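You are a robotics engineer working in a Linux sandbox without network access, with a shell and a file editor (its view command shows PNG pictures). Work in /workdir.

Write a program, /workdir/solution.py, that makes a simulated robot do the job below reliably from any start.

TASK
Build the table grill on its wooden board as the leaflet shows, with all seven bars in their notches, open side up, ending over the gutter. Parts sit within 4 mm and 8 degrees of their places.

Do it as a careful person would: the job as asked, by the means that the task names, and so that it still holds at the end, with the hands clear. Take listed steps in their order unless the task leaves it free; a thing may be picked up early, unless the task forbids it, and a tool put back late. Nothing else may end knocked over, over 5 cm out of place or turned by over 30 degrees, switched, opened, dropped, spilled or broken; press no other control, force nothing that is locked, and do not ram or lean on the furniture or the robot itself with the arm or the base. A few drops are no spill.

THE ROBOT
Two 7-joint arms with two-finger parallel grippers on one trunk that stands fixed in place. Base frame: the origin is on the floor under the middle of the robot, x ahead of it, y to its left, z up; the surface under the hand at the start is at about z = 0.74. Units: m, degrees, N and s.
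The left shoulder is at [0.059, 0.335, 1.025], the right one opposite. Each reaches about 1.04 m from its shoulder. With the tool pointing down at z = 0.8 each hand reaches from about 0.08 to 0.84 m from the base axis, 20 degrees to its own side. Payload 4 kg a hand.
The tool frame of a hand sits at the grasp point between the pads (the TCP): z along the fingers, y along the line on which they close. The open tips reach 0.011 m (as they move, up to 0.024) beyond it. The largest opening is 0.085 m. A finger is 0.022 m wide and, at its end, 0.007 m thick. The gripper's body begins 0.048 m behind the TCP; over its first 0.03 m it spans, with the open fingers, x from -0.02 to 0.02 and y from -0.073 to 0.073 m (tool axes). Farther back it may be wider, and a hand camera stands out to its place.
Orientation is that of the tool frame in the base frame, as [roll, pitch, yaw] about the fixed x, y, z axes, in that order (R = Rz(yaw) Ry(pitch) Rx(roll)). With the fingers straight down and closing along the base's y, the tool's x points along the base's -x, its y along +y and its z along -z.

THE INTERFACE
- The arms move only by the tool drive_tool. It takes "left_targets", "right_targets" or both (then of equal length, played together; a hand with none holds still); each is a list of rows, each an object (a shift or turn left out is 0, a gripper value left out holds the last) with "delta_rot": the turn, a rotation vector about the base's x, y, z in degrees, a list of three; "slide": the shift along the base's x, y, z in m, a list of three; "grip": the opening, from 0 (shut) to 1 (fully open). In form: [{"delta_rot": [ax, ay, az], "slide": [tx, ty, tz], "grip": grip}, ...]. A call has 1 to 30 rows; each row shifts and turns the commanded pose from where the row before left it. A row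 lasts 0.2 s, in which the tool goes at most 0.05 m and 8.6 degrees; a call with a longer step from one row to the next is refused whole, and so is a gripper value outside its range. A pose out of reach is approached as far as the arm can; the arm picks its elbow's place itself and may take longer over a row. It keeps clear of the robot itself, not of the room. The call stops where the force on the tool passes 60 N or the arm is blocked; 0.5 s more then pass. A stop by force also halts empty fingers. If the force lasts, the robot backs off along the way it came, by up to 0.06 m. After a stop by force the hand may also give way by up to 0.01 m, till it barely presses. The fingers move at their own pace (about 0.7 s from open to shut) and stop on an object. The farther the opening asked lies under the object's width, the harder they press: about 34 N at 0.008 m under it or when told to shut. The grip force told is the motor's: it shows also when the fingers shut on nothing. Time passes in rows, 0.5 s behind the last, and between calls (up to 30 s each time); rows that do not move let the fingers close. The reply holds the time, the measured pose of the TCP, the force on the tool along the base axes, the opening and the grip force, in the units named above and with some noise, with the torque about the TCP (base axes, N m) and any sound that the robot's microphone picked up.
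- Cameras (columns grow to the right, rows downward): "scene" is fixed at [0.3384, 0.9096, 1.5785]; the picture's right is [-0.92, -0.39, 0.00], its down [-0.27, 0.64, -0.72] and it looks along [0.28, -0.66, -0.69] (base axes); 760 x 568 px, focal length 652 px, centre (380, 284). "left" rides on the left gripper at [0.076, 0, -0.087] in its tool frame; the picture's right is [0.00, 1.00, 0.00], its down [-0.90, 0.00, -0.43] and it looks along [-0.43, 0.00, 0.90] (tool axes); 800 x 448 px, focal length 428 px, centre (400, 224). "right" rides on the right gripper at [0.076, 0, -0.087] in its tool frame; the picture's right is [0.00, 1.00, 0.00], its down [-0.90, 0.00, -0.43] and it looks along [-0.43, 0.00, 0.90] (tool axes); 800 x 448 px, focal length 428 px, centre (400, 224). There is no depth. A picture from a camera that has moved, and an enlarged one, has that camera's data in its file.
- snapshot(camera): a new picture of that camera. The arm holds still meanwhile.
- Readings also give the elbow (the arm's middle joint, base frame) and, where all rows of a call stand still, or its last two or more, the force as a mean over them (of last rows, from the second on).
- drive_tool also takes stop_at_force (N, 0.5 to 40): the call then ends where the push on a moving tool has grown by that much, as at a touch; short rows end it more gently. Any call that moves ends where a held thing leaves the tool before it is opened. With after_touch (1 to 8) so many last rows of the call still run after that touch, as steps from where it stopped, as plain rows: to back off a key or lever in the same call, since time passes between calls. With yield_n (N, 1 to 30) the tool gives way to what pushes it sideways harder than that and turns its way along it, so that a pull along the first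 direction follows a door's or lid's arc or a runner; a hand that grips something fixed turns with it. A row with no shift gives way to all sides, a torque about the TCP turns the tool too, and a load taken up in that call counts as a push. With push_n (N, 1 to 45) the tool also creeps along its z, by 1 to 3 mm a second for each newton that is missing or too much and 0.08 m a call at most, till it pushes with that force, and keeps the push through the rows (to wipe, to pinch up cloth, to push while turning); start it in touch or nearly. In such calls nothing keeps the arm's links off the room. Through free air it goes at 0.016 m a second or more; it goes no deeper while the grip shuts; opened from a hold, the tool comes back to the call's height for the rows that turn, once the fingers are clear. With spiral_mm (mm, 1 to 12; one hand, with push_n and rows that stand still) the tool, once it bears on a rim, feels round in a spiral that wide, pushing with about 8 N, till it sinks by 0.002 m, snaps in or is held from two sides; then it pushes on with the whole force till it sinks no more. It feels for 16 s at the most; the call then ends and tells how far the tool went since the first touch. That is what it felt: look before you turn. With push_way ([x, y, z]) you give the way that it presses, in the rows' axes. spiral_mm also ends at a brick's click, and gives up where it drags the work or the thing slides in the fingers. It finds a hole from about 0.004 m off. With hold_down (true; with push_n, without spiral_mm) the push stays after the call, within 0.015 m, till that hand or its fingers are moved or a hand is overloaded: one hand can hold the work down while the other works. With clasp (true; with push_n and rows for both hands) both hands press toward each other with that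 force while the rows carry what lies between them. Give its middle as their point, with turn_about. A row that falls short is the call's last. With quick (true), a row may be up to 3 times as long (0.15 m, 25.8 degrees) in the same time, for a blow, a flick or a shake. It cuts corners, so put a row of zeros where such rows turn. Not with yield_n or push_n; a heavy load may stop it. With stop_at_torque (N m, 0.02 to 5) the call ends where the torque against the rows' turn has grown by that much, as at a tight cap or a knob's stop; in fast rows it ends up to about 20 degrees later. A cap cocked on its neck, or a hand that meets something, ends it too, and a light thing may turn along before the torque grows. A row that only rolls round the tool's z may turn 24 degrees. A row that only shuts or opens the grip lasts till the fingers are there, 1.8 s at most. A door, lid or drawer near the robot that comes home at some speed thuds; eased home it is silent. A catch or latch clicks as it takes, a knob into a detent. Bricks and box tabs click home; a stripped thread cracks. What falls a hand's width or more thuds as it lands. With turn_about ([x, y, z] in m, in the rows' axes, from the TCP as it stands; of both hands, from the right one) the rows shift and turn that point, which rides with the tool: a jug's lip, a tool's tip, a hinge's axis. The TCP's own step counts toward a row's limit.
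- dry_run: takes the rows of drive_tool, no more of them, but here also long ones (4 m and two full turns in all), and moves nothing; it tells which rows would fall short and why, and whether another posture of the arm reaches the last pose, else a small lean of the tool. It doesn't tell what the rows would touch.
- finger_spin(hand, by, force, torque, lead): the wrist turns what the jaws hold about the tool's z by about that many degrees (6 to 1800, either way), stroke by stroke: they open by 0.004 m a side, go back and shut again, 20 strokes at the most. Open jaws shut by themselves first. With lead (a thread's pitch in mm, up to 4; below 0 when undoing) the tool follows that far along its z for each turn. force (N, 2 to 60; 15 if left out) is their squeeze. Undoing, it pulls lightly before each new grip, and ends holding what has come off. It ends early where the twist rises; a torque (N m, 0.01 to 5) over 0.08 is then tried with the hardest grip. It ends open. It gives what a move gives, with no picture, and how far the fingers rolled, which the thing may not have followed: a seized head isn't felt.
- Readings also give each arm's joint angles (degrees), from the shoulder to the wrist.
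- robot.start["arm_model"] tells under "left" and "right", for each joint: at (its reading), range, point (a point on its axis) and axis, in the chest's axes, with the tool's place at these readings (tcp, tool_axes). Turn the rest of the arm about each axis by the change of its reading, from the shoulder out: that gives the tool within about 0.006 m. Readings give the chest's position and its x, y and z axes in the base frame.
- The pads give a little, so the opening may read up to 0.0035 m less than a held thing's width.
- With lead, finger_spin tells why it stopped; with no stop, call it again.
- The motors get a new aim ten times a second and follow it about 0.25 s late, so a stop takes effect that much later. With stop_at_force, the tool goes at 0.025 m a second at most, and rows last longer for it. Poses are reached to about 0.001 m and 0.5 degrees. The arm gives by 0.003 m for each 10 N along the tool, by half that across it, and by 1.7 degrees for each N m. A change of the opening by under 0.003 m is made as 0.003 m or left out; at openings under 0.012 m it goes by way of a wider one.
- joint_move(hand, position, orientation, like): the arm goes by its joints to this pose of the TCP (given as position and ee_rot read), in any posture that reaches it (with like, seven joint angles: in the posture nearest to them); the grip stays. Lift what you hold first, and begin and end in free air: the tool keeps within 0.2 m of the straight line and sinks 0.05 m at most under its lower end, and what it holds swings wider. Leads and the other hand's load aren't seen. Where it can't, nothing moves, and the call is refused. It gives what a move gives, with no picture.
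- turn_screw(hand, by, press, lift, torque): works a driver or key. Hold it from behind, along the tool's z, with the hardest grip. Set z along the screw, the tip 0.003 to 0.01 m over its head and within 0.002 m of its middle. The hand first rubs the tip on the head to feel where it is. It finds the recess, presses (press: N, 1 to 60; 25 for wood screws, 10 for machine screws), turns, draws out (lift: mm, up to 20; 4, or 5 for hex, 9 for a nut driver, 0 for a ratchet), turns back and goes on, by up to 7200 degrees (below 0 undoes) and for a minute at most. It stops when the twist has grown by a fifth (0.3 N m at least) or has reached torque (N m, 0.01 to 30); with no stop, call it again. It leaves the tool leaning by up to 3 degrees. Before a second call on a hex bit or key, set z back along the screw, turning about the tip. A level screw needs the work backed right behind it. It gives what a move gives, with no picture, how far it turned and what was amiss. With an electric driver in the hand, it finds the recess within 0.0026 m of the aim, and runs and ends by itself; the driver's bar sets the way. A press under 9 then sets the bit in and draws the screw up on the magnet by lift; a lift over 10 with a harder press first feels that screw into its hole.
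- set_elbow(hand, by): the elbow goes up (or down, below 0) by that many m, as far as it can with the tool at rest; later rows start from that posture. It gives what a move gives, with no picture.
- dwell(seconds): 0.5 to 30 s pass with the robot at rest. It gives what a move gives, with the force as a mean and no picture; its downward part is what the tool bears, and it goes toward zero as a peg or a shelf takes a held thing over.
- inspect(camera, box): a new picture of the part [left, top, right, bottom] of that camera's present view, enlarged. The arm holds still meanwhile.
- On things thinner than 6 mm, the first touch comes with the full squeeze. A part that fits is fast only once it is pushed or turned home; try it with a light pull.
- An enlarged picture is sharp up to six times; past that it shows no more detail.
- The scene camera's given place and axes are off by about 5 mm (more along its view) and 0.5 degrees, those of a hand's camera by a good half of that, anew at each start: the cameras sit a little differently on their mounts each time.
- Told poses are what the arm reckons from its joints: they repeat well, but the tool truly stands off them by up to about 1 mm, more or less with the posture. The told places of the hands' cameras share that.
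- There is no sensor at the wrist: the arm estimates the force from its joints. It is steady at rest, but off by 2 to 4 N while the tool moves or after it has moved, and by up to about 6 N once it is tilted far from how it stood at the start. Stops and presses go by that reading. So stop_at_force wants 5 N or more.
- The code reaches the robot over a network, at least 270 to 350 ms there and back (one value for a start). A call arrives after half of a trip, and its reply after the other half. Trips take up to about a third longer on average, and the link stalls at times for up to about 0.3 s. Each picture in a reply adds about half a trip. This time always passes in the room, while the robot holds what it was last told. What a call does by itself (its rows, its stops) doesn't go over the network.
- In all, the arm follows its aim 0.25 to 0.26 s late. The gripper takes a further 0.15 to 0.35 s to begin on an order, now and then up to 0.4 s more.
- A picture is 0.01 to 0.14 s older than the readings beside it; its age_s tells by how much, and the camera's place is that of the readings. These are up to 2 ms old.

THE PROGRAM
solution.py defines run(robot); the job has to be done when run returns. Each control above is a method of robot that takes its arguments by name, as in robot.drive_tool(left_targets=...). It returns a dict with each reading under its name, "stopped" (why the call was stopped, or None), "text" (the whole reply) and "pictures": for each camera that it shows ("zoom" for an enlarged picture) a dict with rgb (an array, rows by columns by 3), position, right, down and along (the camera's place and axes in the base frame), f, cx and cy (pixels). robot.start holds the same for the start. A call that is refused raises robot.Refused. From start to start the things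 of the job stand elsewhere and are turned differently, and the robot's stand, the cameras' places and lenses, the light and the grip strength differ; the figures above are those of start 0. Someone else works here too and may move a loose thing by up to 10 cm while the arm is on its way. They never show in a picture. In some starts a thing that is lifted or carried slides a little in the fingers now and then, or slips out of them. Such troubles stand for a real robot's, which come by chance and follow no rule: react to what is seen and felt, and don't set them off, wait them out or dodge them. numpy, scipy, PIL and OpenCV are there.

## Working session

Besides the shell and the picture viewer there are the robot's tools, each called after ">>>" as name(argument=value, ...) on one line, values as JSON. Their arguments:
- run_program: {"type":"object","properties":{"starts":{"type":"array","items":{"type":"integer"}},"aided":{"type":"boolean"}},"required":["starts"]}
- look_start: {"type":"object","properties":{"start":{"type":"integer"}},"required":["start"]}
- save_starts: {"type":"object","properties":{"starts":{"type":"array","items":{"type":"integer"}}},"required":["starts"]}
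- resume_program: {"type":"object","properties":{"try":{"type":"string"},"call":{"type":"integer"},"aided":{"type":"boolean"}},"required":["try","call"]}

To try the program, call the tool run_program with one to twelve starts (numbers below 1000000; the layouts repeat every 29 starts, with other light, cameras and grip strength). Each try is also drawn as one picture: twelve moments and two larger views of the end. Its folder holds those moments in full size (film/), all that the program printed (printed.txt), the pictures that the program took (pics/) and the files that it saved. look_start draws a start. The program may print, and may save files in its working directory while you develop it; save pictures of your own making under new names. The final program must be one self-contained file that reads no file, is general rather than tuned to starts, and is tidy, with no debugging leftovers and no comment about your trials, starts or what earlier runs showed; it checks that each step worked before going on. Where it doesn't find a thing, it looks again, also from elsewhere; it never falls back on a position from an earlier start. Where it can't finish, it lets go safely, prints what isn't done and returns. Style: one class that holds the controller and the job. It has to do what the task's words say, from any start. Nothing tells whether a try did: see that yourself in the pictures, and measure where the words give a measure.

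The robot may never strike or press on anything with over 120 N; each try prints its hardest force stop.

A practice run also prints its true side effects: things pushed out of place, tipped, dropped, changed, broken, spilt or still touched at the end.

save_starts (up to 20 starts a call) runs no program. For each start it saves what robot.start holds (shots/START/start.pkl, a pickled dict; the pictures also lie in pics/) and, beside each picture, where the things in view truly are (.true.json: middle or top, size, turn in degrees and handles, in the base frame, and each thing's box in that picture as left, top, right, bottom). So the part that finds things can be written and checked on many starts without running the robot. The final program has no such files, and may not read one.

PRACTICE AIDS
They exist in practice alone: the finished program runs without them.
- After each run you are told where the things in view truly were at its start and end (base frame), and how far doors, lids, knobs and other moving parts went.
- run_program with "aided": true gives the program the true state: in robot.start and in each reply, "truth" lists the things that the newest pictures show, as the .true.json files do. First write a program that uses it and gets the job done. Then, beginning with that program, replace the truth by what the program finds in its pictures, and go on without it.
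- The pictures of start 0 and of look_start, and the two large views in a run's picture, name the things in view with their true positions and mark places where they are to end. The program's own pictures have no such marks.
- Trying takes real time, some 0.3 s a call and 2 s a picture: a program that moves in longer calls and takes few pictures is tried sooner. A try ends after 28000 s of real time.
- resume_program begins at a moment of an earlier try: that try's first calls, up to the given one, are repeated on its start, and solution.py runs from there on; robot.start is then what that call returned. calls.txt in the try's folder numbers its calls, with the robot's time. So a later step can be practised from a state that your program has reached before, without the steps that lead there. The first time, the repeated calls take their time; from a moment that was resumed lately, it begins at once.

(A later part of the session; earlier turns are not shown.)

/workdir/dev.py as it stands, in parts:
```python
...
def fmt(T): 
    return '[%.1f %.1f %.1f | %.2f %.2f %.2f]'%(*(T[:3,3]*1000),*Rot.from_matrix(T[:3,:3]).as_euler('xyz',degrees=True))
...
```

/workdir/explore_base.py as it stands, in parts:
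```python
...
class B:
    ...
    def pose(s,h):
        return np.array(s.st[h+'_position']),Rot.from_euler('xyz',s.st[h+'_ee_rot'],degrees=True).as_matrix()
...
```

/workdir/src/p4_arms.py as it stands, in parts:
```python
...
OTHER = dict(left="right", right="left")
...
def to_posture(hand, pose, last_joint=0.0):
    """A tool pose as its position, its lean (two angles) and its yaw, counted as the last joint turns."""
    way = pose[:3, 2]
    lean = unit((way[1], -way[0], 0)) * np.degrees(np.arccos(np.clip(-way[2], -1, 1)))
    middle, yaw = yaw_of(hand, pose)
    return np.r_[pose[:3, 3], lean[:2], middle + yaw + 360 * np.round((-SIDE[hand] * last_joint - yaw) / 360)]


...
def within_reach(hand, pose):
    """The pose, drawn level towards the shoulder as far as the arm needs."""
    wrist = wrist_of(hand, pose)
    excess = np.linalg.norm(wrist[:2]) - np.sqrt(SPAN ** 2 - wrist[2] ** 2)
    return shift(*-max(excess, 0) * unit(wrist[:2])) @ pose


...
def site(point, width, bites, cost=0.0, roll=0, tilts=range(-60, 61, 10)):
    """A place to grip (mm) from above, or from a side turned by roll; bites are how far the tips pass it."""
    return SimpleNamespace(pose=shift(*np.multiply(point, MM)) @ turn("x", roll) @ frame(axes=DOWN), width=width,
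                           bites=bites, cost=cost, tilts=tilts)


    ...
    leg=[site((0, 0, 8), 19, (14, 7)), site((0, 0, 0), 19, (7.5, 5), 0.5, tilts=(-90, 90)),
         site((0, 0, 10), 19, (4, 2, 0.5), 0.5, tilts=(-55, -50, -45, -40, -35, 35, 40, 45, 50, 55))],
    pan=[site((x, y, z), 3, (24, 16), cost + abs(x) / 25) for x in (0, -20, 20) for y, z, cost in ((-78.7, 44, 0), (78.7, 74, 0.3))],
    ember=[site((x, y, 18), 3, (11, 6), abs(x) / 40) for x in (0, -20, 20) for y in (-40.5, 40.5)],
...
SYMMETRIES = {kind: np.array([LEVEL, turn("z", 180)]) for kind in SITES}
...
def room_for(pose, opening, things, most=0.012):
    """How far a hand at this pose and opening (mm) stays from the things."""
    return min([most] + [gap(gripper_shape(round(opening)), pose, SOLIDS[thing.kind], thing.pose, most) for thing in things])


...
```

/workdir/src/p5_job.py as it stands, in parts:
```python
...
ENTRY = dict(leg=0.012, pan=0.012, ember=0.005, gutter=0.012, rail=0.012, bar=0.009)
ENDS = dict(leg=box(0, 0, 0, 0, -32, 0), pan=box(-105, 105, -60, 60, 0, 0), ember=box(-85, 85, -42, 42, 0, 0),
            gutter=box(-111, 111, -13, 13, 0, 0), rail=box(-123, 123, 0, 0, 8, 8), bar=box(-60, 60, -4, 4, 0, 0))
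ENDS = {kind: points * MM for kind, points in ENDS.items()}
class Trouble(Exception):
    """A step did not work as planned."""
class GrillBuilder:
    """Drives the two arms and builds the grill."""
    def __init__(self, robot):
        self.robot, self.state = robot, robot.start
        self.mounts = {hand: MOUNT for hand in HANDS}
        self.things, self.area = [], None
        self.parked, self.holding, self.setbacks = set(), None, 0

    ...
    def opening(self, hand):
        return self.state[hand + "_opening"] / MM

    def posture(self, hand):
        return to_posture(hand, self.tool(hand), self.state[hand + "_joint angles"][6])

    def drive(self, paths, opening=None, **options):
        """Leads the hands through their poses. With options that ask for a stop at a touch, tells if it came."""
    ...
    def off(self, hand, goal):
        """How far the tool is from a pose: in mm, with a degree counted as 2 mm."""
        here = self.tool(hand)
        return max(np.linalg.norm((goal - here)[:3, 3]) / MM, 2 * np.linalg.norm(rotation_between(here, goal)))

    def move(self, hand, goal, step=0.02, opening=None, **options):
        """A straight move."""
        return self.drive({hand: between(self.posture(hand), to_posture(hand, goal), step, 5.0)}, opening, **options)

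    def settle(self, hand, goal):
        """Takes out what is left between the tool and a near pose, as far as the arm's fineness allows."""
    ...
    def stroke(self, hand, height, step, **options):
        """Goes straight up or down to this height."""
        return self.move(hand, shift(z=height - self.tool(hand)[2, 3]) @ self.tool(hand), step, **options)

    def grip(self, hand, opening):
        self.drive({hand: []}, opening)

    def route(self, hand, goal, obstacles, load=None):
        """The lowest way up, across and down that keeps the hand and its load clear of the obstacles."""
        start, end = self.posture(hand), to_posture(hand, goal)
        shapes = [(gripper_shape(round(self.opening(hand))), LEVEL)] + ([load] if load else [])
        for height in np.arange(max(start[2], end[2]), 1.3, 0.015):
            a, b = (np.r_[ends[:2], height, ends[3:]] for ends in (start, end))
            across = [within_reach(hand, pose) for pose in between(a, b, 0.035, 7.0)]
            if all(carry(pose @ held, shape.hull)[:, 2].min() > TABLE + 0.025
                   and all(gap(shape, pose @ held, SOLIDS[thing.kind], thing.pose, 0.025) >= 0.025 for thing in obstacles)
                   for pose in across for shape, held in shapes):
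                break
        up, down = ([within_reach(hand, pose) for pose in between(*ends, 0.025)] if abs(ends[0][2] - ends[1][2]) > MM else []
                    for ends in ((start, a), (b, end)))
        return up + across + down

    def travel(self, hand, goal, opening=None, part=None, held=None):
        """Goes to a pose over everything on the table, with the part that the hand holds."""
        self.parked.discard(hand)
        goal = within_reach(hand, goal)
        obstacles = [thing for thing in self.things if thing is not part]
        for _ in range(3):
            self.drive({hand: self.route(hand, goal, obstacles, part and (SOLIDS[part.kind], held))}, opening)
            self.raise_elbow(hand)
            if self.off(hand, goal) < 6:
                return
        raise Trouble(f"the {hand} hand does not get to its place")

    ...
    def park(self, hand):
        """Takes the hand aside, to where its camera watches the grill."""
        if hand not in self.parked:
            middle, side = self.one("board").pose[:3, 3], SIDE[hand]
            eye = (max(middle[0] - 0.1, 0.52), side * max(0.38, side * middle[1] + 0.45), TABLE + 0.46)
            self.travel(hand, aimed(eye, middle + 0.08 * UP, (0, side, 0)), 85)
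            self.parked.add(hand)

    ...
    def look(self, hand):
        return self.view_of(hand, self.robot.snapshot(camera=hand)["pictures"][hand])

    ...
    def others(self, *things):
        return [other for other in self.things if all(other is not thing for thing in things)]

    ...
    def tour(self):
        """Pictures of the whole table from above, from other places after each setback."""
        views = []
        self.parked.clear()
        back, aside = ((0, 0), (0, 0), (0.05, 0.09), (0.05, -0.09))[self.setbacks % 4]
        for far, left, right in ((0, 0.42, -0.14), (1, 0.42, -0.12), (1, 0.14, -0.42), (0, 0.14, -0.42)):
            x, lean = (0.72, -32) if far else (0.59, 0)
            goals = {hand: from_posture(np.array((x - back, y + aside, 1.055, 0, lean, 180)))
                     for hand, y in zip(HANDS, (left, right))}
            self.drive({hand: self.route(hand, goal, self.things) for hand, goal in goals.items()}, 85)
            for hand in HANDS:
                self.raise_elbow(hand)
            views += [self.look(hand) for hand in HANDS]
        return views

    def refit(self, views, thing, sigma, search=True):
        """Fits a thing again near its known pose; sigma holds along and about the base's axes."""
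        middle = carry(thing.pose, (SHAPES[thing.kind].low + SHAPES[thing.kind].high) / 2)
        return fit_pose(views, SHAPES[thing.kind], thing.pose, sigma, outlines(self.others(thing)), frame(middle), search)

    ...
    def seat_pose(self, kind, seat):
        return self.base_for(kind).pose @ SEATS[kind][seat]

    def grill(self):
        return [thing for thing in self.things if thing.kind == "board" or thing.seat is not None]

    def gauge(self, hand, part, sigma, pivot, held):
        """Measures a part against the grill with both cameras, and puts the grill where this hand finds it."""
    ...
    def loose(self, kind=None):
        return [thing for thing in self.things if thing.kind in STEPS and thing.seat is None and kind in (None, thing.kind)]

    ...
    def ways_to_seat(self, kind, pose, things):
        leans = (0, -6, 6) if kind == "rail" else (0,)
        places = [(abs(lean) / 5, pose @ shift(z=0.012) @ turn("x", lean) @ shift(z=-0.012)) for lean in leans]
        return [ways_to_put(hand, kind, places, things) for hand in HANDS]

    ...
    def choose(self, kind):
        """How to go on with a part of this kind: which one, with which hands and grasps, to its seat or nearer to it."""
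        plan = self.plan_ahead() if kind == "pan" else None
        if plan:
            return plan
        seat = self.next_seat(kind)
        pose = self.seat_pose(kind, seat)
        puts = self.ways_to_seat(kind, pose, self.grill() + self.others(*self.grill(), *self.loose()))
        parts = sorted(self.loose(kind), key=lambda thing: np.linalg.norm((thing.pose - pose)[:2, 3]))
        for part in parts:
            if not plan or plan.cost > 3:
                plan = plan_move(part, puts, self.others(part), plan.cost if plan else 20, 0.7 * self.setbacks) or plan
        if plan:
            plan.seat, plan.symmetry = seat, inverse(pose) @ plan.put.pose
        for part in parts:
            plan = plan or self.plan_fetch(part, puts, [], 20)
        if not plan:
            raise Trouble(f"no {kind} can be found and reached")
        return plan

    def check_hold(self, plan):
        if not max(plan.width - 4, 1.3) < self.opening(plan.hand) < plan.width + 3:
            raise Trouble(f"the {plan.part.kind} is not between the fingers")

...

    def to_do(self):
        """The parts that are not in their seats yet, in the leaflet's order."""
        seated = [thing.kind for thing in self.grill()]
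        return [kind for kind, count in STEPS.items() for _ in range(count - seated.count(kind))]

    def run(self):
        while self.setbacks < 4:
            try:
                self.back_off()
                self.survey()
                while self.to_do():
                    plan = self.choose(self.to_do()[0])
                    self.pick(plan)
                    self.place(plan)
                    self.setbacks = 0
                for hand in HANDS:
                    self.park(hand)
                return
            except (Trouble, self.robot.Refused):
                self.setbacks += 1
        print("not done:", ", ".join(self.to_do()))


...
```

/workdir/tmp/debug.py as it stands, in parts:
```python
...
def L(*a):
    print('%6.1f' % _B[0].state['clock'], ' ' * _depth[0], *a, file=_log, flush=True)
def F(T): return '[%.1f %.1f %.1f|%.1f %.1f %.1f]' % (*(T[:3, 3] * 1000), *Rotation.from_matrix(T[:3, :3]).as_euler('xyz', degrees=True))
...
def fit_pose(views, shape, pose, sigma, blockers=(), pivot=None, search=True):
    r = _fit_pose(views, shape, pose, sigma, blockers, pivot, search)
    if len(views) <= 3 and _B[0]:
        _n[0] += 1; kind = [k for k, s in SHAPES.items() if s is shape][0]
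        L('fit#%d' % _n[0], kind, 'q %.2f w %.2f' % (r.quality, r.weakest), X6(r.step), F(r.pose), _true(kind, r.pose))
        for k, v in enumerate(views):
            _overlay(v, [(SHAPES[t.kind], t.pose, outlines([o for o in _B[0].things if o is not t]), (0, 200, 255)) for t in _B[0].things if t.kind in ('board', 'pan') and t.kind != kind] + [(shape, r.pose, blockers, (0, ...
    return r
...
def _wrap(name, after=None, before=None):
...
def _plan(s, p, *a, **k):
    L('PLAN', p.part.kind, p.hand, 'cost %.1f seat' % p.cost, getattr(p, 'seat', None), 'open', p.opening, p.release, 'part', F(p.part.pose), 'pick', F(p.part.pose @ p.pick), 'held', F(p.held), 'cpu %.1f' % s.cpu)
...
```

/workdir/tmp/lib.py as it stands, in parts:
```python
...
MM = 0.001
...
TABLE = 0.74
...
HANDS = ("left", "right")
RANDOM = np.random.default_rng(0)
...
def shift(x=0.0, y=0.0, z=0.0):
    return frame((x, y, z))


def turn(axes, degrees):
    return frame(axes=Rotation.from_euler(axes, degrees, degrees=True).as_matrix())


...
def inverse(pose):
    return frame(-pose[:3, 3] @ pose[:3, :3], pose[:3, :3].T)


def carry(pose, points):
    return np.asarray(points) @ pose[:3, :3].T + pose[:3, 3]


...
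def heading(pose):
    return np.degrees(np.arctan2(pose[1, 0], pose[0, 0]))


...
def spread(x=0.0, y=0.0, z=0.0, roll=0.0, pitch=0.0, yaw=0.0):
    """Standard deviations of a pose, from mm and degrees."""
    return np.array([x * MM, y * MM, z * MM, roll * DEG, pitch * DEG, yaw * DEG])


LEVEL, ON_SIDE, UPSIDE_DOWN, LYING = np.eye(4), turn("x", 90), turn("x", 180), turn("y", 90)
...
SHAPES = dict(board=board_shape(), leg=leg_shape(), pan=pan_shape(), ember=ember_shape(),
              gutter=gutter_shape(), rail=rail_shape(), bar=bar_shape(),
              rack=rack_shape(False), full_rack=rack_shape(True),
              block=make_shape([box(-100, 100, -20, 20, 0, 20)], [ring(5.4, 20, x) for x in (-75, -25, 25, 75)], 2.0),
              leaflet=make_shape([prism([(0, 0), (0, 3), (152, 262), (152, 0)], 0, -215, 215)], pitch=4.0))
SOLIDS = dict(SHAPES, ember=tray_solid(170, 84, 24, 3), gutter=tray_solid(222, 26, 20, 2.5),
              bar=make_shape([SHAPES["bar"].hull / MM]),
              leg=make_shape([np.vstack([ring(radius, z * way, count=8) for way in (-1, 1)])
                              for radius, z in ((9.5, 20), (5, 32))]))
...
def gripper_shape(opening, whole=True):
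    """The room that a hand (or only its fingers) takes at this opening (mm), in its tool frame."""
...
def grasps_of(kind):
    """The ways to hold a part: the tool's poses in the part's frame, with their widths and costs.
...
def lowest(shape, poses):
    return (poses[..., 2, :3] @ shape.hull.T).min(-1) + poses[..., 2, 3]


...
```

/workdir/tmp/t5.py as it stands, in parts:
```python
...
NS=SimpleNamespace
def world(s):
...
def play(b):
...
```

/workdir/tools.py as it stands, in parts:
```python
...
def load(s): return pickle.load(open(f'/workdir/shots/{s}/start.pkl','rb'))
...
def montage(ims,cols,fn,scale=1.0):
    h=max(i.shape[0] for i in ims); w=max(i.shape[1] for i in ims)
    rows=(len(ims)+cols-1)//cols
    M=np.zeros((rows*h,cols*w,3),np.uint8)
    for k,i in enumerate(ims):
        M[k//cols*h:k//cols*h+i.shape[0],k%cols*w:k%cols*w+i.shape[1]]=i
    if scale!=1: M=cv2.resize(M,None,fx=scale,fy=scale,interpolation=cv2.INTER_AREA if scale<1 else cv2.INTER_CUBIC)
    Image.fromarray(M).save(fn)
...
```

```bash
cd /workdir; cat tmp/debug.py dev.py tmp/t5.py tmp/t1.py tmp/t12.py mont.py
```

```text
# ================= development only
import pickle, time, traceback, functools
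_log = open('log.txt', 'w'); _B = [None]; _n = [0]; _depth = [0]
np.set_printoptions(suppress=True, linewidth=200, precision=2)
def L(*a):
    print('%6.1f' % _B[0].state['clock'], ' ' * _depth[0], *a, file=_log, flush=True)
def F(T): return '[%.1f %.1f %.1f|%.1f %.1f %.1f]' % (*(T[:3, 3] * 1000), *Rotation.from_matrix(T[:3, :3]).as_euler('xyz', degrees=True))
def X6(x): return '(%.1f %.1f %.1f|%.1f %.1f %.1f)' % (*(x[:3] * 1000), *np.degrees(x[3:6]))
def _overlay(view, items, name):
    im = (255 * (view.rgb / 255.) ** 0.7).astype(np.uint8).copy()
    for shape, pose, blockers, col in items:
        P = inverse(view.eye) @ pose; idx, n, w = visible_edges(view, shape, P, blockers)
        px = np.rint(project(view, carry(P, shape.points[idx]))).astype(int)
        im[px[:, 1], px[:, 0]] = col
    cv2.imwrite(name, im[..., ::-1], [cv2.IMWRITE_JPEG_QUALITY, 92])
_truths = []
_NAMES = dict(board='grill board', leg='grill leg', pan='fire pan', ember='ember pan', gutter='gutter', rail='notched', bar='channel bar')
def _true(kind, pose):
    if not _truths or kind not in _NAMES: return ''
    P = carry(pose, SHAPES[kind].hull); c = carry(pose, (SHAPES[kind].low + SHAPES[kind].high) / 2)
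    T = [t for _, ts in _truths[-2:] for t in ts if _NAMES[kind] in t['name']]
    if not T: return 'TRUE?'
    t = min(T, key=lambda t: np.linalg.norm(t['centre'] - c))
    return 'TRUE(%.0f %.0f %.0f h%.0f)' % (*(1000 * (t['centre'] - c)), 1000 * (np.ptp(t['foot_top_z']) - np.ptp(P[:, 2])))
class _Spy:
    def __init__(s, robot): s.r = robot
    def __getattr__(s, k):
        f = getattr(s.r, k)
        if k not in ('snapshot', 'inspect'): return f
        def g(**a):
            r = f(**a)
            if r.get('truth'): _truths.append((_B[0].state['clock'], r['truth']))
            return r
        return g
_fit_pose = fit_pose
def fit_pose(views, shape, pose, sigma, blockers=(), pivot=None, search=True):
    r = _fit_pose(views, shape, pose, sigma, blockers, pivot, search)
    if len(views) <= 3 and _B[0]:
        _n[0] += 1; kind = [k for k, s in SHAPES.items() if s is shape][0]
        L('fit#%d' % _n[0], kind, 'q %.2f w %.2f' % (r.quality, r.weakest), X6(r.step), F(r.pose), _true(kind, r.pose))
        for k, v in enumerate(views):
            _overlay(v, [(SHAPES[t.kind], t.pose, outlines([o for o in _B[0].things if o is not t]), (0, 200, 255)) for t in _B[0].things if t.kind in ('board', 'pan') and t.kind != kind] + [(shape, r.pose, blockers, (0, 255, 0))], 'f%03d_%d.jpg' % (_n[0], k))
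    return r
_fit_on_grill = fit_on_grill
def fit_on_grill(views, bases, shape, pose, sigma, pivot, blockers, held):
    r = _fit_on_grill(views, bases, shape, pose, sigma, pivot, blockers, held)
    _n[0] += 1; name = lambda sh: [k for k, s in SHAPES.items() if s is sh][0]
    L('fit#%d' % _n[0], name(shape), 'held' if held else 'free', 'q %.2f w %.2f base %.2f' % (r.quality, r.weakest, r.base_quality), X6(r.step), _true(name(shape), r.pose), 'own', X6(r.step[6:]), 'far', X6(r.step[12:]), '%.1f' % (r.step[18] * 1000), F(r.pose))
    for k, (v, e) in enumerate(zip(views, (r.error, r.far_error))):
        w = SimpleNamespace(**vars(v)); w.eye = e @ v.eye
        _overlay(w, [(b, p, [(shape, r.pose)] + [o for o in blockers if o[1] is not p], (0, 200, 255)) for b, p in bases] + [(shape, r.pose, blockers, (0, 255, 0))], 'f%03d_%d.jpg' % (_n[0], k))
    pickle.dump(dict(views=[dict(rgb=v.rgb, f=v.f, cx=v.centre[0] + .5, cy=v.centre[1] + .5, eye=v.eye, tool=v.tool, hand=v.hand, opening=v.opening, other=v.blockers[0][1] if v.hand == 'right' else v.blockers[1][1]) for v in views], bases=[(name(b), p) for b, p in bases], kind=name(shape), pose=pose, sigma=sigma, pivot=pivot, blockers=[(name(b), p) for b, p in blockers], held=held), open('g%03d.pkl' % _n[0], 'wb'))
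    return r
def _wrap(name, after=None, before=None):
    f = getattr(GrillBuilder, name, None)
    if f is None: return
    def g(self, *a, **k):
        _B[0] = self
        if before: before(self, *a, **k)
        _depth[0] += 1; t = time.process_time()
        try: r = f(self, *a, **k)
        except Trouble as e:
            if not getattr(e, 'seen', 0): e.seen = 1; L('TROUBLE in', name, ':', e); print('%.0f' % self.state['clock'], 'TROUBLE', name, str(e)[:110])
            raise
        finally: _depth[0] -= 1
        self.cpu = time.process_time() - t
        if after: after(self, r, *a, **k)
        return r
    setattr(GrillBuilder, name, g)
def _drive(s, r, paths, opening=None, **o):
    for h, p in paths.items():
        e = '' if not p else 'n%d err %s' % (len(p), X6(np.r_[(s.tool(h) - p[-1])[:3, 3], DEG * rotation_between(p[-1], s.tool(h))]))
        L('drive', h[0], F(s.tool(h)), e, 'w %.1f' % s.opening(h), 'F', np.array(s.state[h + '_force']), *o.values(), ('STOP ' + s.state['stopped'][:(16 if 'as was asked' in s.state['stopped'] else 300)]) if r else '', ('q %s' % np.round(s.state[h + '_joint angles']).astype(int)) if len(p) > 8 else '', 'SHORT:' + s.state['text'][:300] if 'short' in s.state['text'] else '', [l for l in s.state['text'].split('\n') if 'sound' in l.lower() or 'hear' in l.lower()] or '')
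_wrap('drive', _drive)
for _m in ('check_hold', 'gauge', 'settle', 'travel', 'find_grill'): _wrap(_m)
def _things(s, r=None, *a, **k):
    for t in s.things: L('  thing', t.kind, F(t.pose), t.seat, '%.2f' % getattr(t, 'score', 0))
    L('mounts', [F(m @ inverse(MOUNT)) for m in s.mounts.values()], 'cpu %.1f' % s.cpu)
for _m in ('first_survey', 'survey'): _wrap(_m, _things, lambda s, *a, **k: L('SURVEY'))
def _plan(s, p, *a, **k):
    L('PLAN', p.part.kind, p.hand, 'cost %.1f seat' % p.cost, getattr(p, 'seat', None), 'open', p.opening, p.release, 'part', F(p.part.pose), 'pick', F(p.part.pose @ p.pick), 'held', F(p.held), 'cpu %.1f' % s.cpu)
_wrap('choose', _plan)
_wrap('anchor', lambda s, r, views, *a, **k: L('anchor q', r, F(s.one('board').pose), [F(inverse(v.tool) @ v.correction @ v.tool) for v in views]))
_wrap('measure', lambda s, r, plan, *a, **k: L('held', F(plan.held), 'goal', F(r) if r is not None else None))
_wrap('misfit', lambda s, r, part, seat: L('MISFIT', part.kind, np.round(np.array(r) * 1000, 1), F(inverse(s.seat_pose(part.kind, seat)) @ part.pose)))
for _m in ('pick', 'place', 'park', 'back_off', 'put_down', 'hand_over', 'check'): _wrap(_m, None, lambda s, *a, _m=_m, **k: L(_m.upper()))
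def run(robot):
    b = _B[0] = GrillBuilder(_Spy(robot))
    try: TEST(b) if 'TEST' in globals() else b.run()
    except Exception: traceback.print_exc(limit=-3); L(traceback.format_exc())
    print('end', b.state['clock'], 'seated', sum(t.seat is not None for t in b.things))
    pickle.dump(dict(things=b.things, mounts=b.mounts, area=b.area, truths=_truths), open('world.pkl', 'wb'))
import glob,time
from tools import *
_src=''.join(open(f).read() for f in sorted(glob.glob('/workdir/src/p*.py')))
open('/workdir/tmp/lib.py','w').write(_src)
import sys; sys.path.insert(0,'/workdir/tmp')
from lib import *
def overlay(view,items,scale=1,crop=None,g=0.7,blockers=()):
    im=cv2.resize(gam(view.rgb,g),None,fx=scale,fy=scale,interpolation=cv2.INTER_CUBIC); allp=[]
    for k,(shape,pose) in enumerate(items):
        P=inverse(view.eye)@pose; idx,n,w=visible_edges(view,shape,P,[it for j,it in enumerate(items) if j!=k]+list(blockers))
        px=(project(view,carry(P,shape.points[idx]))+.5)*scale-.5; allp.append(px)
        for p,ww in zip(np.rint(px).astype(int),w): cv2.circle(im,(int(p[0]),int(p[1])),int(scale>=3),(0,255,0) if ww>.55 else (255,0,255),-1)
    if crop is not None:
        px=np.vstack(allp)
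        if len(px):
            lo=np.maximum(px.min(0)-crop,0).astype(int); hi=(px.max(0)+crop).astype(int); im=im[lo[1]:hi[1],lo[0]:hi[0]]
    return im
def fmt(T): 
    return '[%.1f %.1f %.1f | %.2f %.2f %.2f]'%(*(T[:3,3]*1000),*Rot.from_matrix(T[:3,:3]).as_euler('xyz',degrees=True))
def oldview(v,C=None,c=None): return make_view(v,frame(v['cc'] if c is None else c,v['Cc'] if C is None else C))
KIND={'wooden grill board':'board','steel grill leg':'leg','black fire pan':'pan','brown ember pan':'ember','brass grease gutter':'gutter','notched rail':'rail','steel channel bar':'bar'}
def true_things(s):
    out=[]
    for t in truth(s):
        k=KIND[t['name']]; c=np.array(t['centre']); T=turn('z',t['yaw']+(90 if k=='bar' else 0)); T[:3,3]=c
        if k=='leg':
            if c[2]<0.76: T=T@turn('y',90)
        else: T[2,3]=t['foot_top_z'][0]
        if k=='pan': T=T@shift(0,0.016,0)
        out.append((k,T))
    return out
def survey_views(run,tags=('start','survey')):
    L=pickle.load(open(f'/workdir/runs/{run}/views.pkl','rb')); out=[]
    for h in HANDS:
        Vs=[v for v in L if v['h']==h and v['tag'] in tags]; views=[make_view(v,MOUNT) for v in Vs]; P=np.eye(4)
        for search in (True,False):
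            terms=[(v,pads_shape(round(w['w'],1))[0],lambda x:inverse(MOUNT)@P@twist(x),[(pads_shape(round(w['w'],1))[1],P)]) for v,w in zip(views[:3 if search else 9],Vs)]
            P=P@twist(fit(terms,spread(4,3,4,.2,.15,.2),search))
        for v,w in zip(views,Vs): v.eye=w['tool']@inverse(P)@MOUNT; v.blockers=[(gripper_shape(round(w['w']),False),w['tool'])]; v.hand=h; v.tool=w['tool']
        out+=views
    return out
def rundir(r): return sorted(glob.glob('/workdir/runs/'+r+'*'))[-1]
def load_gauge(r,n):
    G=SimpleNamespace(**pickle.load(open(rundir(r)+'/g%03d.pkl'%n,'rb'))); V=[]
    for k,d in enumerate(G.views):
        v=make_view(d,d['eye']); v.tool,v.hand,v.opening=d['tool'],d['hand'],d['opening']
        v.blockers=[(gripper_shape(round(d['opening']),False),d['tool']),(gripper_shape(round(G.views[1-k]['opening'])),d['other'])]; V.append(v)
    G.views=V; G.blockers=[(SHAPES[k],p) for k,p in G.blockers]
    G.bases=[next(b for b in G.blockers if b[0] is SHAPES[k]) for k,p in G.bases]; return G
def X6(x): return '(%.1f %.1f %.1f|%.1f %.1f %.1f)' % (*(x[:3] * 1000), *np.degrees(x[3:6]))
def moved(v,e): w=SimpleNamespace(**vars(v)); w.eye=e@v.eye; return w
from dev import *
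import sys
NS=SimpleNamespace
def world(s):
    if os.path.exists(f'tmp/things{s}.pkl'):
        T=pickle.load(open(f'tmp/things{s}.pkl','rb')); T=[thing_at(t.kind,t.pose) for t in T if t.score>.1]; r=[t for t in T if t.kind=='full_rack'][0]; r.kind='rack'
        T+=[thing_at('rail',r.pose@shift(0,y,.008)) for y in(.024,-.024)]
    else: T=[thing_at(k,P) for k,P in true_things(s)]
    b=GrillBuilder(NS(start={})); b.things=T; B=b.one('board')
    if B.pose[0,1]<0: B.pose=B.pose@turn('z',180)
    x0=min(carry(t.pose,SHAPES[t.kind].hull)[:,0].min() for t in T)-.02
    b.area=(GRID_X[:,None]>x0)&(np.abs(GRID_Y)<.65); return b
def tag(p):
    d=lambda w:'%s%.0f'%(w.hand[0].upper(),np.degrees(np.arccos(-w.tool[2,2])))+('r%.0f'%np.degrees(np.arcsin(w.tool[2,1])) if abs(w.tool[2,1])>.05 else '')
    return ' %s:%.1f(%s%s%s)'%(p.part.kind[0] if p.seat is not None else 'FETCH'+p.part.kind,p.cost,d(p.take),'=H=' if p.meeting is not None else '>',d(p.put))+(str(p.put.pose[:2,3].round(2))+'%.0f/%.1f'%(heading(p.put.pose),p.onward) if p.seat is None else '')
def play(b):
    out='';n=0
    while b.to_do() and n<24:
        kind=b.to_do()[0]; n+=1
        if not b.loose(kind): break
        try: p=b.choose(kind)
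        except Trouble:
            t=b.loose(kind)[0]; out+=f' {kind}:NONE{t.pose[:2,3].round(2)}h{heading(t.pose):.0f}'; seat=b.next_seat(kind); t.pose=b.seat_pose(kind,seat); t.seat=seat; continue
        out+=tag(p)
        if p.seat is None: p.part.pose=p.put.pose
        else: p.part.pose=b.seat_pose(kind,p.seat); p.part.seat=p.seat
    return out
if __name__=='__main__':
  for s in map(int,sys.argv[1:]):
    b=world(s); B=b.one('board').pose; t0=time.time()
    print(f'{s} board {B[:2,3].round(2)} {heading(B):.0f}:'+play(b),'t %.0f'%(time.time()-t0),flush=True)
from dev import *
import sys
for s in map(int,sys.argv[1:]):
    views=survey_views(f'006_start{s}'); t=time.time()
    for v in views: v.clues=clue_maps(v)
    TT=true_things(s); things=[]; area=table_area(views)
    for wanted in (dict(board=1,pan=1,leaflet=1),dict(ember=1,gutter=1,block=1,full_rack=1),dict(bar=8,leg=5)):
        things+=find(views,wanted,things,area,lambda k:RESTS['leg'] if k=='leg' else [LEVEL])
    d=lambda t:min([np.linalg.norm((t.pose-T)[:3,3]) for k,T in TT if k==t.kind]+[.999])*1000
    ij=np.argwhere(area)
    print(s,' '.join('%s %.2f(%d)'%(t.kind[:3],t.score,d(t)) for t in things).replace('(999)',''),'t %.1f'%(time.time()-t),GRID_X[ij[:,0].min()].round(3),GRID_Y[ij[:,1].min()].round(3),GRID_Y[ij[:,1].max()].round(3))
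    montage([overlay(v,[(SHAPES[t.kind],t.pose) for t in things]) for v in views[2:5]+views[6:9]],2,f'tmp/d{s}.png',0.9)
    pickle.dump(things,open(f'tmp/things{s}.pkl','wb'))
from t5 import *
W=pickle.load(open('runs/013_start14/world.pkl','rb')); b=GrillBuilder(NS(start={})); b.things=W['things']; b.area=W['area']
leg=[t for t in b.loose('leg') if t.pose[2,3]<.76][0]; G=grasps_of('leg')
print(fmt(b.one('block').pose),fmt(b.one('board').pose),leg.pose[:3,2])
T=[leg.pose@s@G.poses[26] for s in SYMMETRIES['leg']]; T=[t for t in T if t[2,2]<-.99]
for t in T: print(fmt(t),[(o.kind,round(1e3*room_for(t,27,[o]),1)) for o in b.others(leg) if room_for(t,27,[o])<.012])
import sys
from tools import *
d=sorted(glob.glob('/workdir/runs/*'+sys.argv[1]+'*'))[-1]
scale=float(os.environ.get('S',1)); ims=[]
for n in sys.argv[2:]:
    for f in sorted(glob.glob(f'{d}/f{int(n):03d}_*.jpg')): ims.append(np.array(Image.open(f)))
montage(ims,2,'/workdir/tmp/m1.png',scale)
```

View /workdir/start0/pics/000_scene.png

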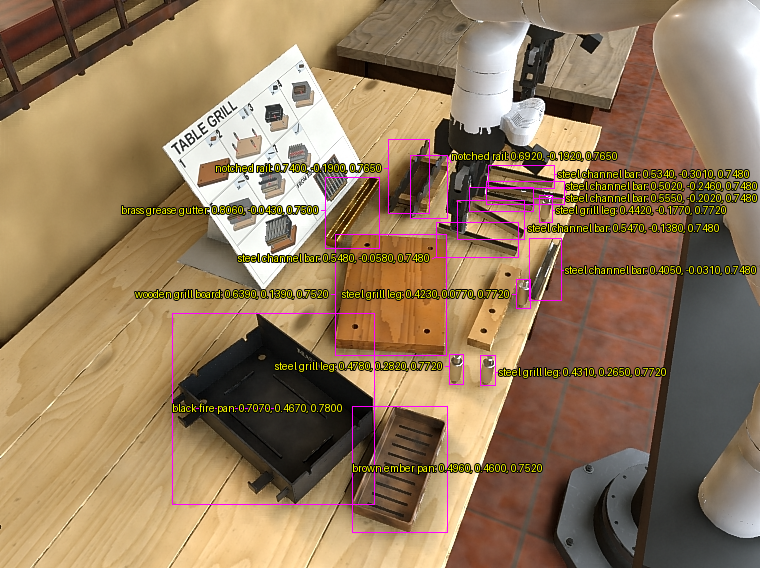

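```bash
cd /workdir; cat > tmp/edit1.py <<'EOF'
import re
p=open('src/p5_job.py').read()
a=p.index("    def check_hold(self, plan):"); b=p.index("    def to_do(self):")
new='''    # ------------------------------------------------------------ handling a part

    def check_hold(self):
        hold = self.hold
        if not max(hold.width - 4, 1.3) < self.opening(hold.hand) < hold.width + 3:
            raise Trouble(f"the {hold.part.kind} is not between the fingers")

    def bring(self, pose):
        """Carries the held part to this pose."""
        self.travel(self.hold.hand, pose @ inverse(self.hold.held), hold=self.hold)
        self.check_hold()

    def pick(self, part, take):
        hand, grasp, wide = take.hand, inverse(part.pose) @ take.tool, max(take.opening, 45)
        self.park(OTHER[hand])
        rise = next((z for z in np.arange(0.07, 0.2, 0.01) if room_for(shift(z=z) @ take.tool, wide, self.things) >= 0.012), 0.2)
        self.travel(hand, shift(z=rise) @ take.tool, wide)
        upright = part.kind == "leg" and abs(part.pose[2, 2]) > 0.9
        seen = self.refit([self.look(hand)], part, spread(2.5, 2.5, yaw=0 if upright else 1.5))
        if seen.quality < 0.45 or seen.weakest < 0.2:
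            raise Trouble(f"the {part.kind} is not where it was")
        part.pose = seen.pose
        goal = part.pose @ grasp
        self.grip(hand, take.opening)
        for rise in (0.04, 0):
            if self.move(hand, within_reach(hand, shift(z=rise) @ goal), 0.005, stop_at_force=10):
                raise Trouble(f"the hand met something on its way to the {part.kind}")
        self.settle(hand, goal)
        self.hold = SimpleNamespace(**vars(take), part=part, origin=goal @ take.held)
        self.grip(hand, 0)
        self.check_hold()
        self.move(hand, within_reach(hand, shift(z=0.03) @ self.tool(hand)), 0.008)
        self.check_hold()

    def let_go(self, opening):
        hand = self.hold.hand
        self.grip(hand, opening)
        self.hold = None
        self.move(hand, within_reach(hand, shift(z=0.06) @ self.tool(hand)), 0.01)

    def set_down(self, pose, opening):
        """Lowers the held part to this pose until it touches, and lets go of it."""
        hold = self.hold
        self.bring(shift(z=0.03) @ pose)
        self.move(hold.hand, shift(z=-0.003) @ pose @ inverse(hold.held), 0.003, stop_at_force=7)
        hold.part.pose = pose
        self.let_go(opening)

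    def hand_over(self, meeting, put):
        """Lets the other hand take the held part, with the grasp that it needs."""
        hold, hand = self.hold, put.hand
        self.bring(meeting)
        part, tool = hold.part, self.tool(hold.hand)
        part.pose = tool @ hold.held
        self.travel(hand, part.pose @ inverse(put.held) @ shift(z=-0.08), max(put.width + 24, 45))
        seen = fit_pose([self.look(hand), self.look(hold.hand)], SHAPES[part.kind], part.pose, spread(3, 2, 3, 2, 4, 1.5),
                        pivot=tool @ shift(z=0.015))
        if seen.quality < 0.35:
            raise Trouble(f"the {part.kind} has shifted in the fingers")
        goal = seen.pose @ inverse(put.held)
        self.move(hand, goal @ shift(z=-0.04), opening=put.width + 24)
        if self.move(hand, goal, 0.005, stop_at_force=8):
            raise Trouble(f"the hand met something on its way to the {part.kind}")
        self.settle(hand, goal)
        self.grip(hand, 0)
        if not max(put.width - 4, 1.3) < self.opening(hand) < put.width + 3:
            raise Trouble(f"the {part.kind} is not between the fingers")
        self.hold = SimpleNamespace(**vars(put), part=part, origin=None)
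        self.grip(hold.hand, hold.width + 12)
        self.move(hold.hand, self.tool(hold.hand) @ shift(z=-0.08), 0.01)
        self.park(hold.hand)

    def back_off(self):
        """Sets down a part that is still held, and takes both hands up."""
        hold = self.hold
        if hold and self.opening(hold.hand) > 1.3:
            if self.off(hold.hand, hold.origin @ inverse(hold.held)) > 5:
                self.stroke(hold.hand, self.tool(hold.hand)[2, 3] + 0.02, 0.005)
                self.set_down(hold.origin, max(hold.opening, self.opening(hold.hand) + 6))
            else:
                self.let_go(max(hold.opening, self.opening(hold.hand) + 6))
        self.hold = None
        for hand in HANDS:
            if self.tool(hand)[2, 3] < TABLE + 0.22:
                self.move(hand, within_reach(hand, shift(z=0.06) @ self.tool(hand)), 0.01)

    def measure(self, plan, sigma):
        """Measures the held part; gives the tool's pose that would put it in its seat."""
        hold, part, tool = self.hold, plan.part, self.tool(self.hold.hand)
        self.check_hold()
        part.pose = tool @ hold.held
        seen = self.gauge(hold.hand, part, [sigma, spread(5, 0.4, 5, 1.5, 8, 1)], tool @ shift(z=0.015), True)
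        if seen.quality < 0.3:
            raise Trouble(f"the {part.kind} has shifted in the fingers")
        hold.held, part.pose = inverse(tool) @ seen.rest @ seen.pose, seen.pose
        return seen.rest @ self.seat_pose(part.kind, plan.seat) @ plan.symmetry @ inverse(hold.held)

    def misfit(self, part, seat):
        """How far a part's farthest end is from its place in this seat: sideways and in height."""
        ends = ENDS[part.kind]
        gaps = min((carry(part.pose, ends) - carry(self.seat_pose(part.kind, seat) @ symmetry, ends)
                    for symmetry in SYMMETRIES[part.kind]), key=np.linalg.norm)
        return np.linalg.norm(gaps[:, :2], axis=1).max(), np.abs(gaps[:, 2]).max()

    def place(self, plan):
        hand, part = self.hold.hand, plan.part
        self.bring(shift(z=0.045) @ self.seat_pose(part.kind, plan.seat) @ plan.symmetry)
        goal = self.measure(plan, spread(1.2, 0.4, 1, 1.5, 1.5, 0.7))
        for x, y in ((0, 0), (0, 0), (1, 0), (-1, 0), (0, 1), (0, -1)):
            self.move(hand, shift(z=ENTRY[part.kind] + 0.003) @ goal, 0.006)
            goal = shift(1.5 * MM * x, 1.5 * MM * y) @ self.measure(plan, spread(0.7, 0.3, 0.5, 1, 0.7, 0.5))
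            self.settle(hand, shift(z=self.tool(hand)[2, 3] - goal[2, 3]) @ goal)
            self.stroke(hand, goal[2, 3] - 0.003, 0.002, stop_at_force=7)
            goal = self.measure(plan, spread(0.7, 0.3, 0.7, 1, 1, 0.5))
            if self.misfit(part, plan.seat)[1] < 0.003:
                break
        else:
            raise Trouble(f"the {part.kind} does not go into its seat")
        self.let_go(plan.put.opening)
        part.pose = self.seat_pose(part.kind, plan.seat)
        part.pose = self.gauge(hand, part, [spread(1.5, 1.5, 1, 1, 1, 1)], part.pose, False).pose
        self.misfit(part, plan.seat)
        offset = inverse(self.seat_pose(part.kind, plan.seat)) @ part.pose
        part.pose, part.seat = self.seat_pose(part.kind, plan.seat), plan.seat
        if part.kind == "pan":
            part.pose = part.pose @ shift(*offset[:2, 3]) @ turn("z", heading(offset))

    def carry_out(self, plan):
        self.pick(plan.part, plan.take)
        if plan.meeting is not None:
            self.hand_over(plan.meeting, plan.put)
        if plan.seat is None:
            self.set_down(plan.put.pose, plan.put.opening)
        else:
            self.place(plan)
            self.setbacks = 0

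'''
p=p[:a]+new+p[b:]
p=p.replace('''                    plan = self.choose(self.to_do()[0])
                    self.pick(plan)
                    self.place(plan)
                    self.setbacks = 0
''','''                    self.carry_out(self.choose(self.to_do()[0]))
''')
p=p.replace("self.parked, self.holding, self.setbacks","self.parked, self.hold, self.setbacks")
p=p.replace('''    def route(self, hand, goal, obstacles, load=None):
        """The lowest way up, across and down that keeps the hand and its load clear of the obstacles."""
        start, end = self.posture(hand), to_posture(hand, goal)
        shapes = [(gripper_shape(round(self.opening(hand))), LEVEL)] + ([load] if load else [])
''','''    def route(self, hand, goal, opening=None, hold=None):
        """The lowest way up, across and down that keeps the hand, and what it holds, clear of all things."""
        start, end = self.posture(hand), to_posture(hand, goal)
        obstacles = self.others(hold and hold.part)
        shapes = [(gripper_shape(round(each)), LEVEL) for each in {self.opening(hand), opening} - {None}]
        shapes += [(SOLIDS[hold.part.kind], hold.held)] if hold else []
''')
p=p.replace('''    def travel(self, hand, goal, opening=None, part=None, held=None):
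        """Goes to a pose over everything on the table, with the part that the hand holds."""
        self.parked.discard(hand)
        goal = within_reach(hand, goal)
        obstacles = [thing for thing in self.things if thing is not part]
        for _ in range(3):
            self.drive({hand: self.route(hand, goal, obstacles, part and (SOLIDS[part.kind], held))}, opening)
''','''    def travel(self, hand, goal, opening=None, hold=None):
        """Goes to a pose over everything on the table, with the part that the hand holds."""
        self.parked.discard(hand)
        goal = within_reach(hand, goal)
        for _ in range(3):
            self.drive({hand: self.route(hand, goal, opening, hold)}, opening)
''')
p=p.replace("self.route(hand, goal, self.things) for","self.route(hand, goal, 85) for")
p=p.replace('''        puts = self.ways_to_seat(kind, pose, self.grill() + self.others(*self.grill(), *self.loose()))
        parts = sorted(self.loose(kind), key=lambda thing: np.linalg.norm((thing.pose - pose)[:2, 3]))
        for part in parts:
            if not plan or plan.cost > 3:
''','''        parts = sorted(self.loose(kind), key=lambda thing: np.linalg.norm((thing.pose - pose)[:2, 3]))
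        ways = [(part, self.ways_to_seat(kind, pose, self.others(part))) for part in parts]
        for part, puts in ways:
            if not plan or plan.cost > 3:
''').replace('''        for part in parts:
            plan = plan or self.plan_fetch''','''        for part, puts in ways:
            plan = plan or self.plan_fetch''')
open('src/p5_job.py','w').write(p)
p=open('src/p4_arms.py').read()
p=p.replace('''tilts=(-55, -50, -45, -40, -35, 35, 40, 45, 50, 55))],''','''tilts=(-55, -50, -45, -40, -35, 35, 40, 45, 50, 55))]
    + [site((x, 0, 0), 64, (5.5,), abs(x) / 8, 90, (0,)) for x in (0, -4, 4, -8, 8)],''')
open('src/p4_arms.py','w').write(p)
p=open('tmp/debug.py').read()
a=p.index("def _plan("); b=p.index("_wrap('choose'")
p=p[:a]+'''def _plan(s, p, *a, **k):
    L('PLAN', p.part.kind, 'cost %.1f seat' % p.cost, p.seat, 'part', F(p.part.pose), 'take', p.take.hand, F(p.take.tool), p.take.width, p.take.opening, 'put', p.put.hand, F(p.put.tool), p.put.opening, 'meet', p.meeting is not None and F(p.meeting), 'held', F(p.take.held), 'cpu %.1f' % s.cpu)
'''+p[b:]
p=p.replace("L('held', F(plan.held)","L('held', F(s.hold.held)").replace("'put_down', 'hand_over'","'set_down', 'hand_over'")
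open('tmp/debug.py','w').write(p)
EOF
python3 tmp/edit1.py; cat > tmp/t12.py <<'EOF'
from t5 import *
W=pickle.load(open('runs/013_start14/world.pkl','rb')); b=GrillBuilder(NS(start={})); b.things=W['things']; b.area=W['area']
t0=time.time(); print(play(b),time.time()-t0)
EOF
nproc; (./py tmp/t12.py & sleep 8; for s in 5 1 2 3; do ./py tmp/t5.py $s & sleep 8; done; wait)
```

```text
2
5 board [0.63 0.05] -86: l:0.0(L0>L0) l:0.1(R10>R10) l:0.0(L0>L0) leg:NONE[0.51 0.11]h128 p:0.7(L20>L20) e:0.9(L0>L0) g:2.2(L40>L40) r:2.5(R10>R12r6) r:1.7(R7r7>R0) b:0.6(L10>L10) b:2.6(R10>R10) b:2.3(R10>R10) b:2.2(R0>R0) b:1.8(R0>R0) b:1.8(R0>R0) b:1.8(R0>R0) t 70
1 board [0.61 0.11] -92: l:0.1(L10>L10) l:0.1(R10>R10) l:0.0(L0>L0) l:0.0(R0>R0) p:0.5(L0>L0) e:0.8(L0>L0) g:3.6(L21r-7>L20) r:2.7(R10>R12r6) r:0.4(R10>R10) b:0.4(L0>L0) b:2.8(L0>L0) b:3.0(R10>R10) b:2.6(R10>R10) b:2.2(R0>R0) b:1.9(R0>R0) b:3.4(R30>R30) t 116
3 board [ 0.62 -0.01] -89: l:0.0(Rnan>R0) l:0.0(L0>L0) l:0.0(R0>R0) l:0.0(Lnan>L0) FETCHbar:0.8(R0>R0)[ 0.49 -0.16]-30/0.7 p:1.0(L20>L20) e:0.8(L0>L0) g:3.7(L30>L30) r:2.2(R0>R6r6) r:0.1(R10>R10) b:1.0(R20>R20) b:2.1(R0>R0) b:1.9(R0>R0) b:1.8(R0>R0) b:1.8(R0>R0) b:3.1(R0>R0) b:1.8(R0>R0) t 239
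2 board [ 0.59 -0.01] -90: l:0.0(R0>R0) l:0.2(L0>L0) l:0.0(R0>R0) l:0.3(R10>R10) p:0.1(L0>L0) e:0.8(L0>L0) g:2.6(R20>R20) r:2.0(R0>R0) r:0.4(R10>R10) b:0.9(R0>R0) b:1.9(R0>R0) b:1.8(R0>R0) b:1.8(R0>R0) b:1.8(R0>R0) b:1.8(R0>R0) b:6.6(R12r-12>R0) t 535Traceback (most recent call last):
  File "/workdir/tmp/t12.py", line 3, in <module>
    t0=time.time(); print(play(b),time.time()-t0)
                          ~~~~^^^
  File "/workdir/tmp/t5.py", line 21, in play
    try: p=b.choose(kind)
           ~~~~~~~~^^^^^^
  File "/workdir/tmp/lib.py", line 1287, in choose
    plan = self.plan_ahead() if kind == "pan" else None
           ~~~~~~~~~~~~~~~^^
  File "/workdir/tmp/lib.py", line 1273, in plan_ahead
    if part.fetched or gap(SOLIDS[part.kind], part.pose, SOLIDS["board"], self.one("board").pose, 0.2) >= 0.2:
       ^^^^^^^^^^^^
AttributeError: 'types.SimpleNamespace' object has no attribute 'fetched'
/workdir/tmp/t5.py:14: RuntimeWarning: invalid value encountered in arccos
  d=lambda w:'%s%.0f'%(w.hand[0].upper(),np.degrees(np.arccos(-w.tool[2,2])))+('r%.0f'%np.degrees(np.arcsin(w.tool[2,1])) if abs(w.tool[2,1])>.05 else '')
```

```bash
cd /workdir; cat > tmp/t12.py <<'EOF'
from t5 import *
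import matplotlib; matplotlib.use('Agg'); import matplotlib.pyplot as plt
def draw(ax,things,c=None):
    for t in things:
        for pc in SOLIDS[t.kind].pieces:
            P=carry(t.pose,pc)[:,:2]; H=ConvexHull(P+1e-7*RANDOM.random(P.shape)); ax.fill(-P[H.vertices,1],P[H.vertices,0],alpha=.3,color=c or 'k',lw=.3)
    ax.set_aspect('equal')
if __name__=='__main__':
  W=pickle.load(open('runs/013_start14/world.pkl','rb')); b=GrillBuilder(NS(start={})); b.things=W['things']; b.area=W['area']
  fig,A=plt.subplots(1,2,figsize=(14,7))
  for ax,b in zip(A,(b,world(5))):
    for t in b.things: t.fetched=False
    draw(ax,b.things); ax.set_xlim(-.3,.1); ax.set_ylim(.33,.73)
    for leg in [t for t in b.loose('leg') if t.pose[2,3]<.76]:
        G=grasps_of('leg')
        for g in range(len(G.poses)):
            if G.widths[g]==64:
                T=[leg.pose@s@G.poses[g] for s in SYMMETRIES['leg']]; T=[t for t in T if t[2,2]<-.99][0]
                print(fmt(T),[(o.kind,round(1e3*room_for(T,72,[o]),1)) for o in b.things if room_for(T,72,[o])<.012], lowest(gripper_shape(64),T))
  plt.savefig('tmp/m1.png',dpi=70)
EOF
./py tmp/t12.py
```

```text
Traceback (most recent call last):
  File "/workdir/tmp/t12.py", line 2, in <module>
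    import matplotlib; matplotlib.use('Agg'); import matplotlib.pyplot as plt
    ^^^^^^^^^^^^^^^^^
ModuleNotFoundError: No module named 'matplotlib'
```

```bash
cd /workdir; cat >> dev.py <<'EOF'
def plan_view(items,x0=.3,x1=1.0,y0=-.65,y1=.65,k=900):
    """items: (shape,pose,colour); top view, x up, y left"""
    im=np.full((int((x1-x0)*k),int((y1-y0)*k),3),255,np.uint8)
    for sh,pose,col in items:
        o=im.copy()
        for pc in sh.pieces:
            P=carry(pose,pc); q=np.c_[(y1-P[:,1])*k,(x1-P[:,0])*k]; H=cv2.convexHull(np.rint(q).astype(np.int32)); cv2.fillConvexPoly(o,H,col); cv2.polylines(o,[H],True,(0,0,0))
        im=cv2.addWeighted(im,.5,o,.5,0)
    return im
def solids(things): return [(SOLIDS[t.kind],t.pose,(200,120,60) if t.kind in('board','block','rack') else (120,120,120)) for t in things]
EOF
cat > tmp/t12.py <<'EOF'
from t5 import *
W=pickle.load(open('runs/013_start14/world.pkl','rb')); b=GrillBuilder(NS(start={})); b.things=W['things']; b.area=W['area']; ims=[]
for b in (b,world(5)):
    ims.append(plan_view(solids(b.things),.33,.68,-.1,.3,1600))
    for leg in [t for t in b.loose('leg') if t.pose[2,3]<.76]:
        G=grasps_of('leg')
        for g in range(len(G.poses)):
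            if G.widths[g]==64:
                T=[leg.pose@s@G.poses[g] for s in SYMMETRIES['leg']]; T=[t for t in T if t[2,2]<-.99][0]
                print(fmt(T),[(o.kind,round(float(1e3*room_for(T,72,[o])),1)) for o in b.things if room_for(T,72,[o])<.012], lowest(gripper_shape(64),T))
montage(ims,2,'tmp/m1.png',1)
EOF
./py tmp/t12.py
```

```text
[489.6 105.3 762.1 | 180.00 0.00 -128.60] [('board', -9.6), ('leg', 4.0)] 0.7439999999999999
[487.1 102.2 762.1 | 180.00 0.00 -128.60] [('board', -7.1), ('block', 11.9), ('leg', 4.0)] 0.7439999999999999
[492.1 108.4 762.1 | 180.00 0.00 -128.60] [('board', -11.2), ('leg', 4.0)] 0.7439999999999999
[484.7 99.0 762.1 | 180.00 0.00 -128.60] [('board', -5.5), ('block', 10.4), ('leg', 4.0)] 0.7439999999999999
[494.6 111.5 762.1 | 180.00 0.00 -128.60] [('board', -11.5), ('leg', 11.2), ('leg', 4.0)] 0.7439999999999999
[505.2 108.1 762.1 | -180.00 0.00 -141.87] [('board', -8.2), ('block', -8.3), ('leg', 4.0)] 0.744
[502.1 105.7 762.1 | -180.00 0.00 -141.87] [('board', -4.9), ('block', -8.3), ('leg', 4.0)] 0.744
[508.4 110.6 762.1 | -180.00 0.00 -141.87] [('board', -11.5), ('block', -6.1), ('leg', 4.0)] 0.744
[498.9 103.2 762.1 | -180.00 0.00 -141.87] [('board', -2.6), ('block', -8.3), ('leg', 4.0)] 0.744
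[511.5 113.1 762.1 | -180.00 0.00 -141.87] [('board', -11.5), ('block', -2.9), ('leg', 4.0)] 0.744
```

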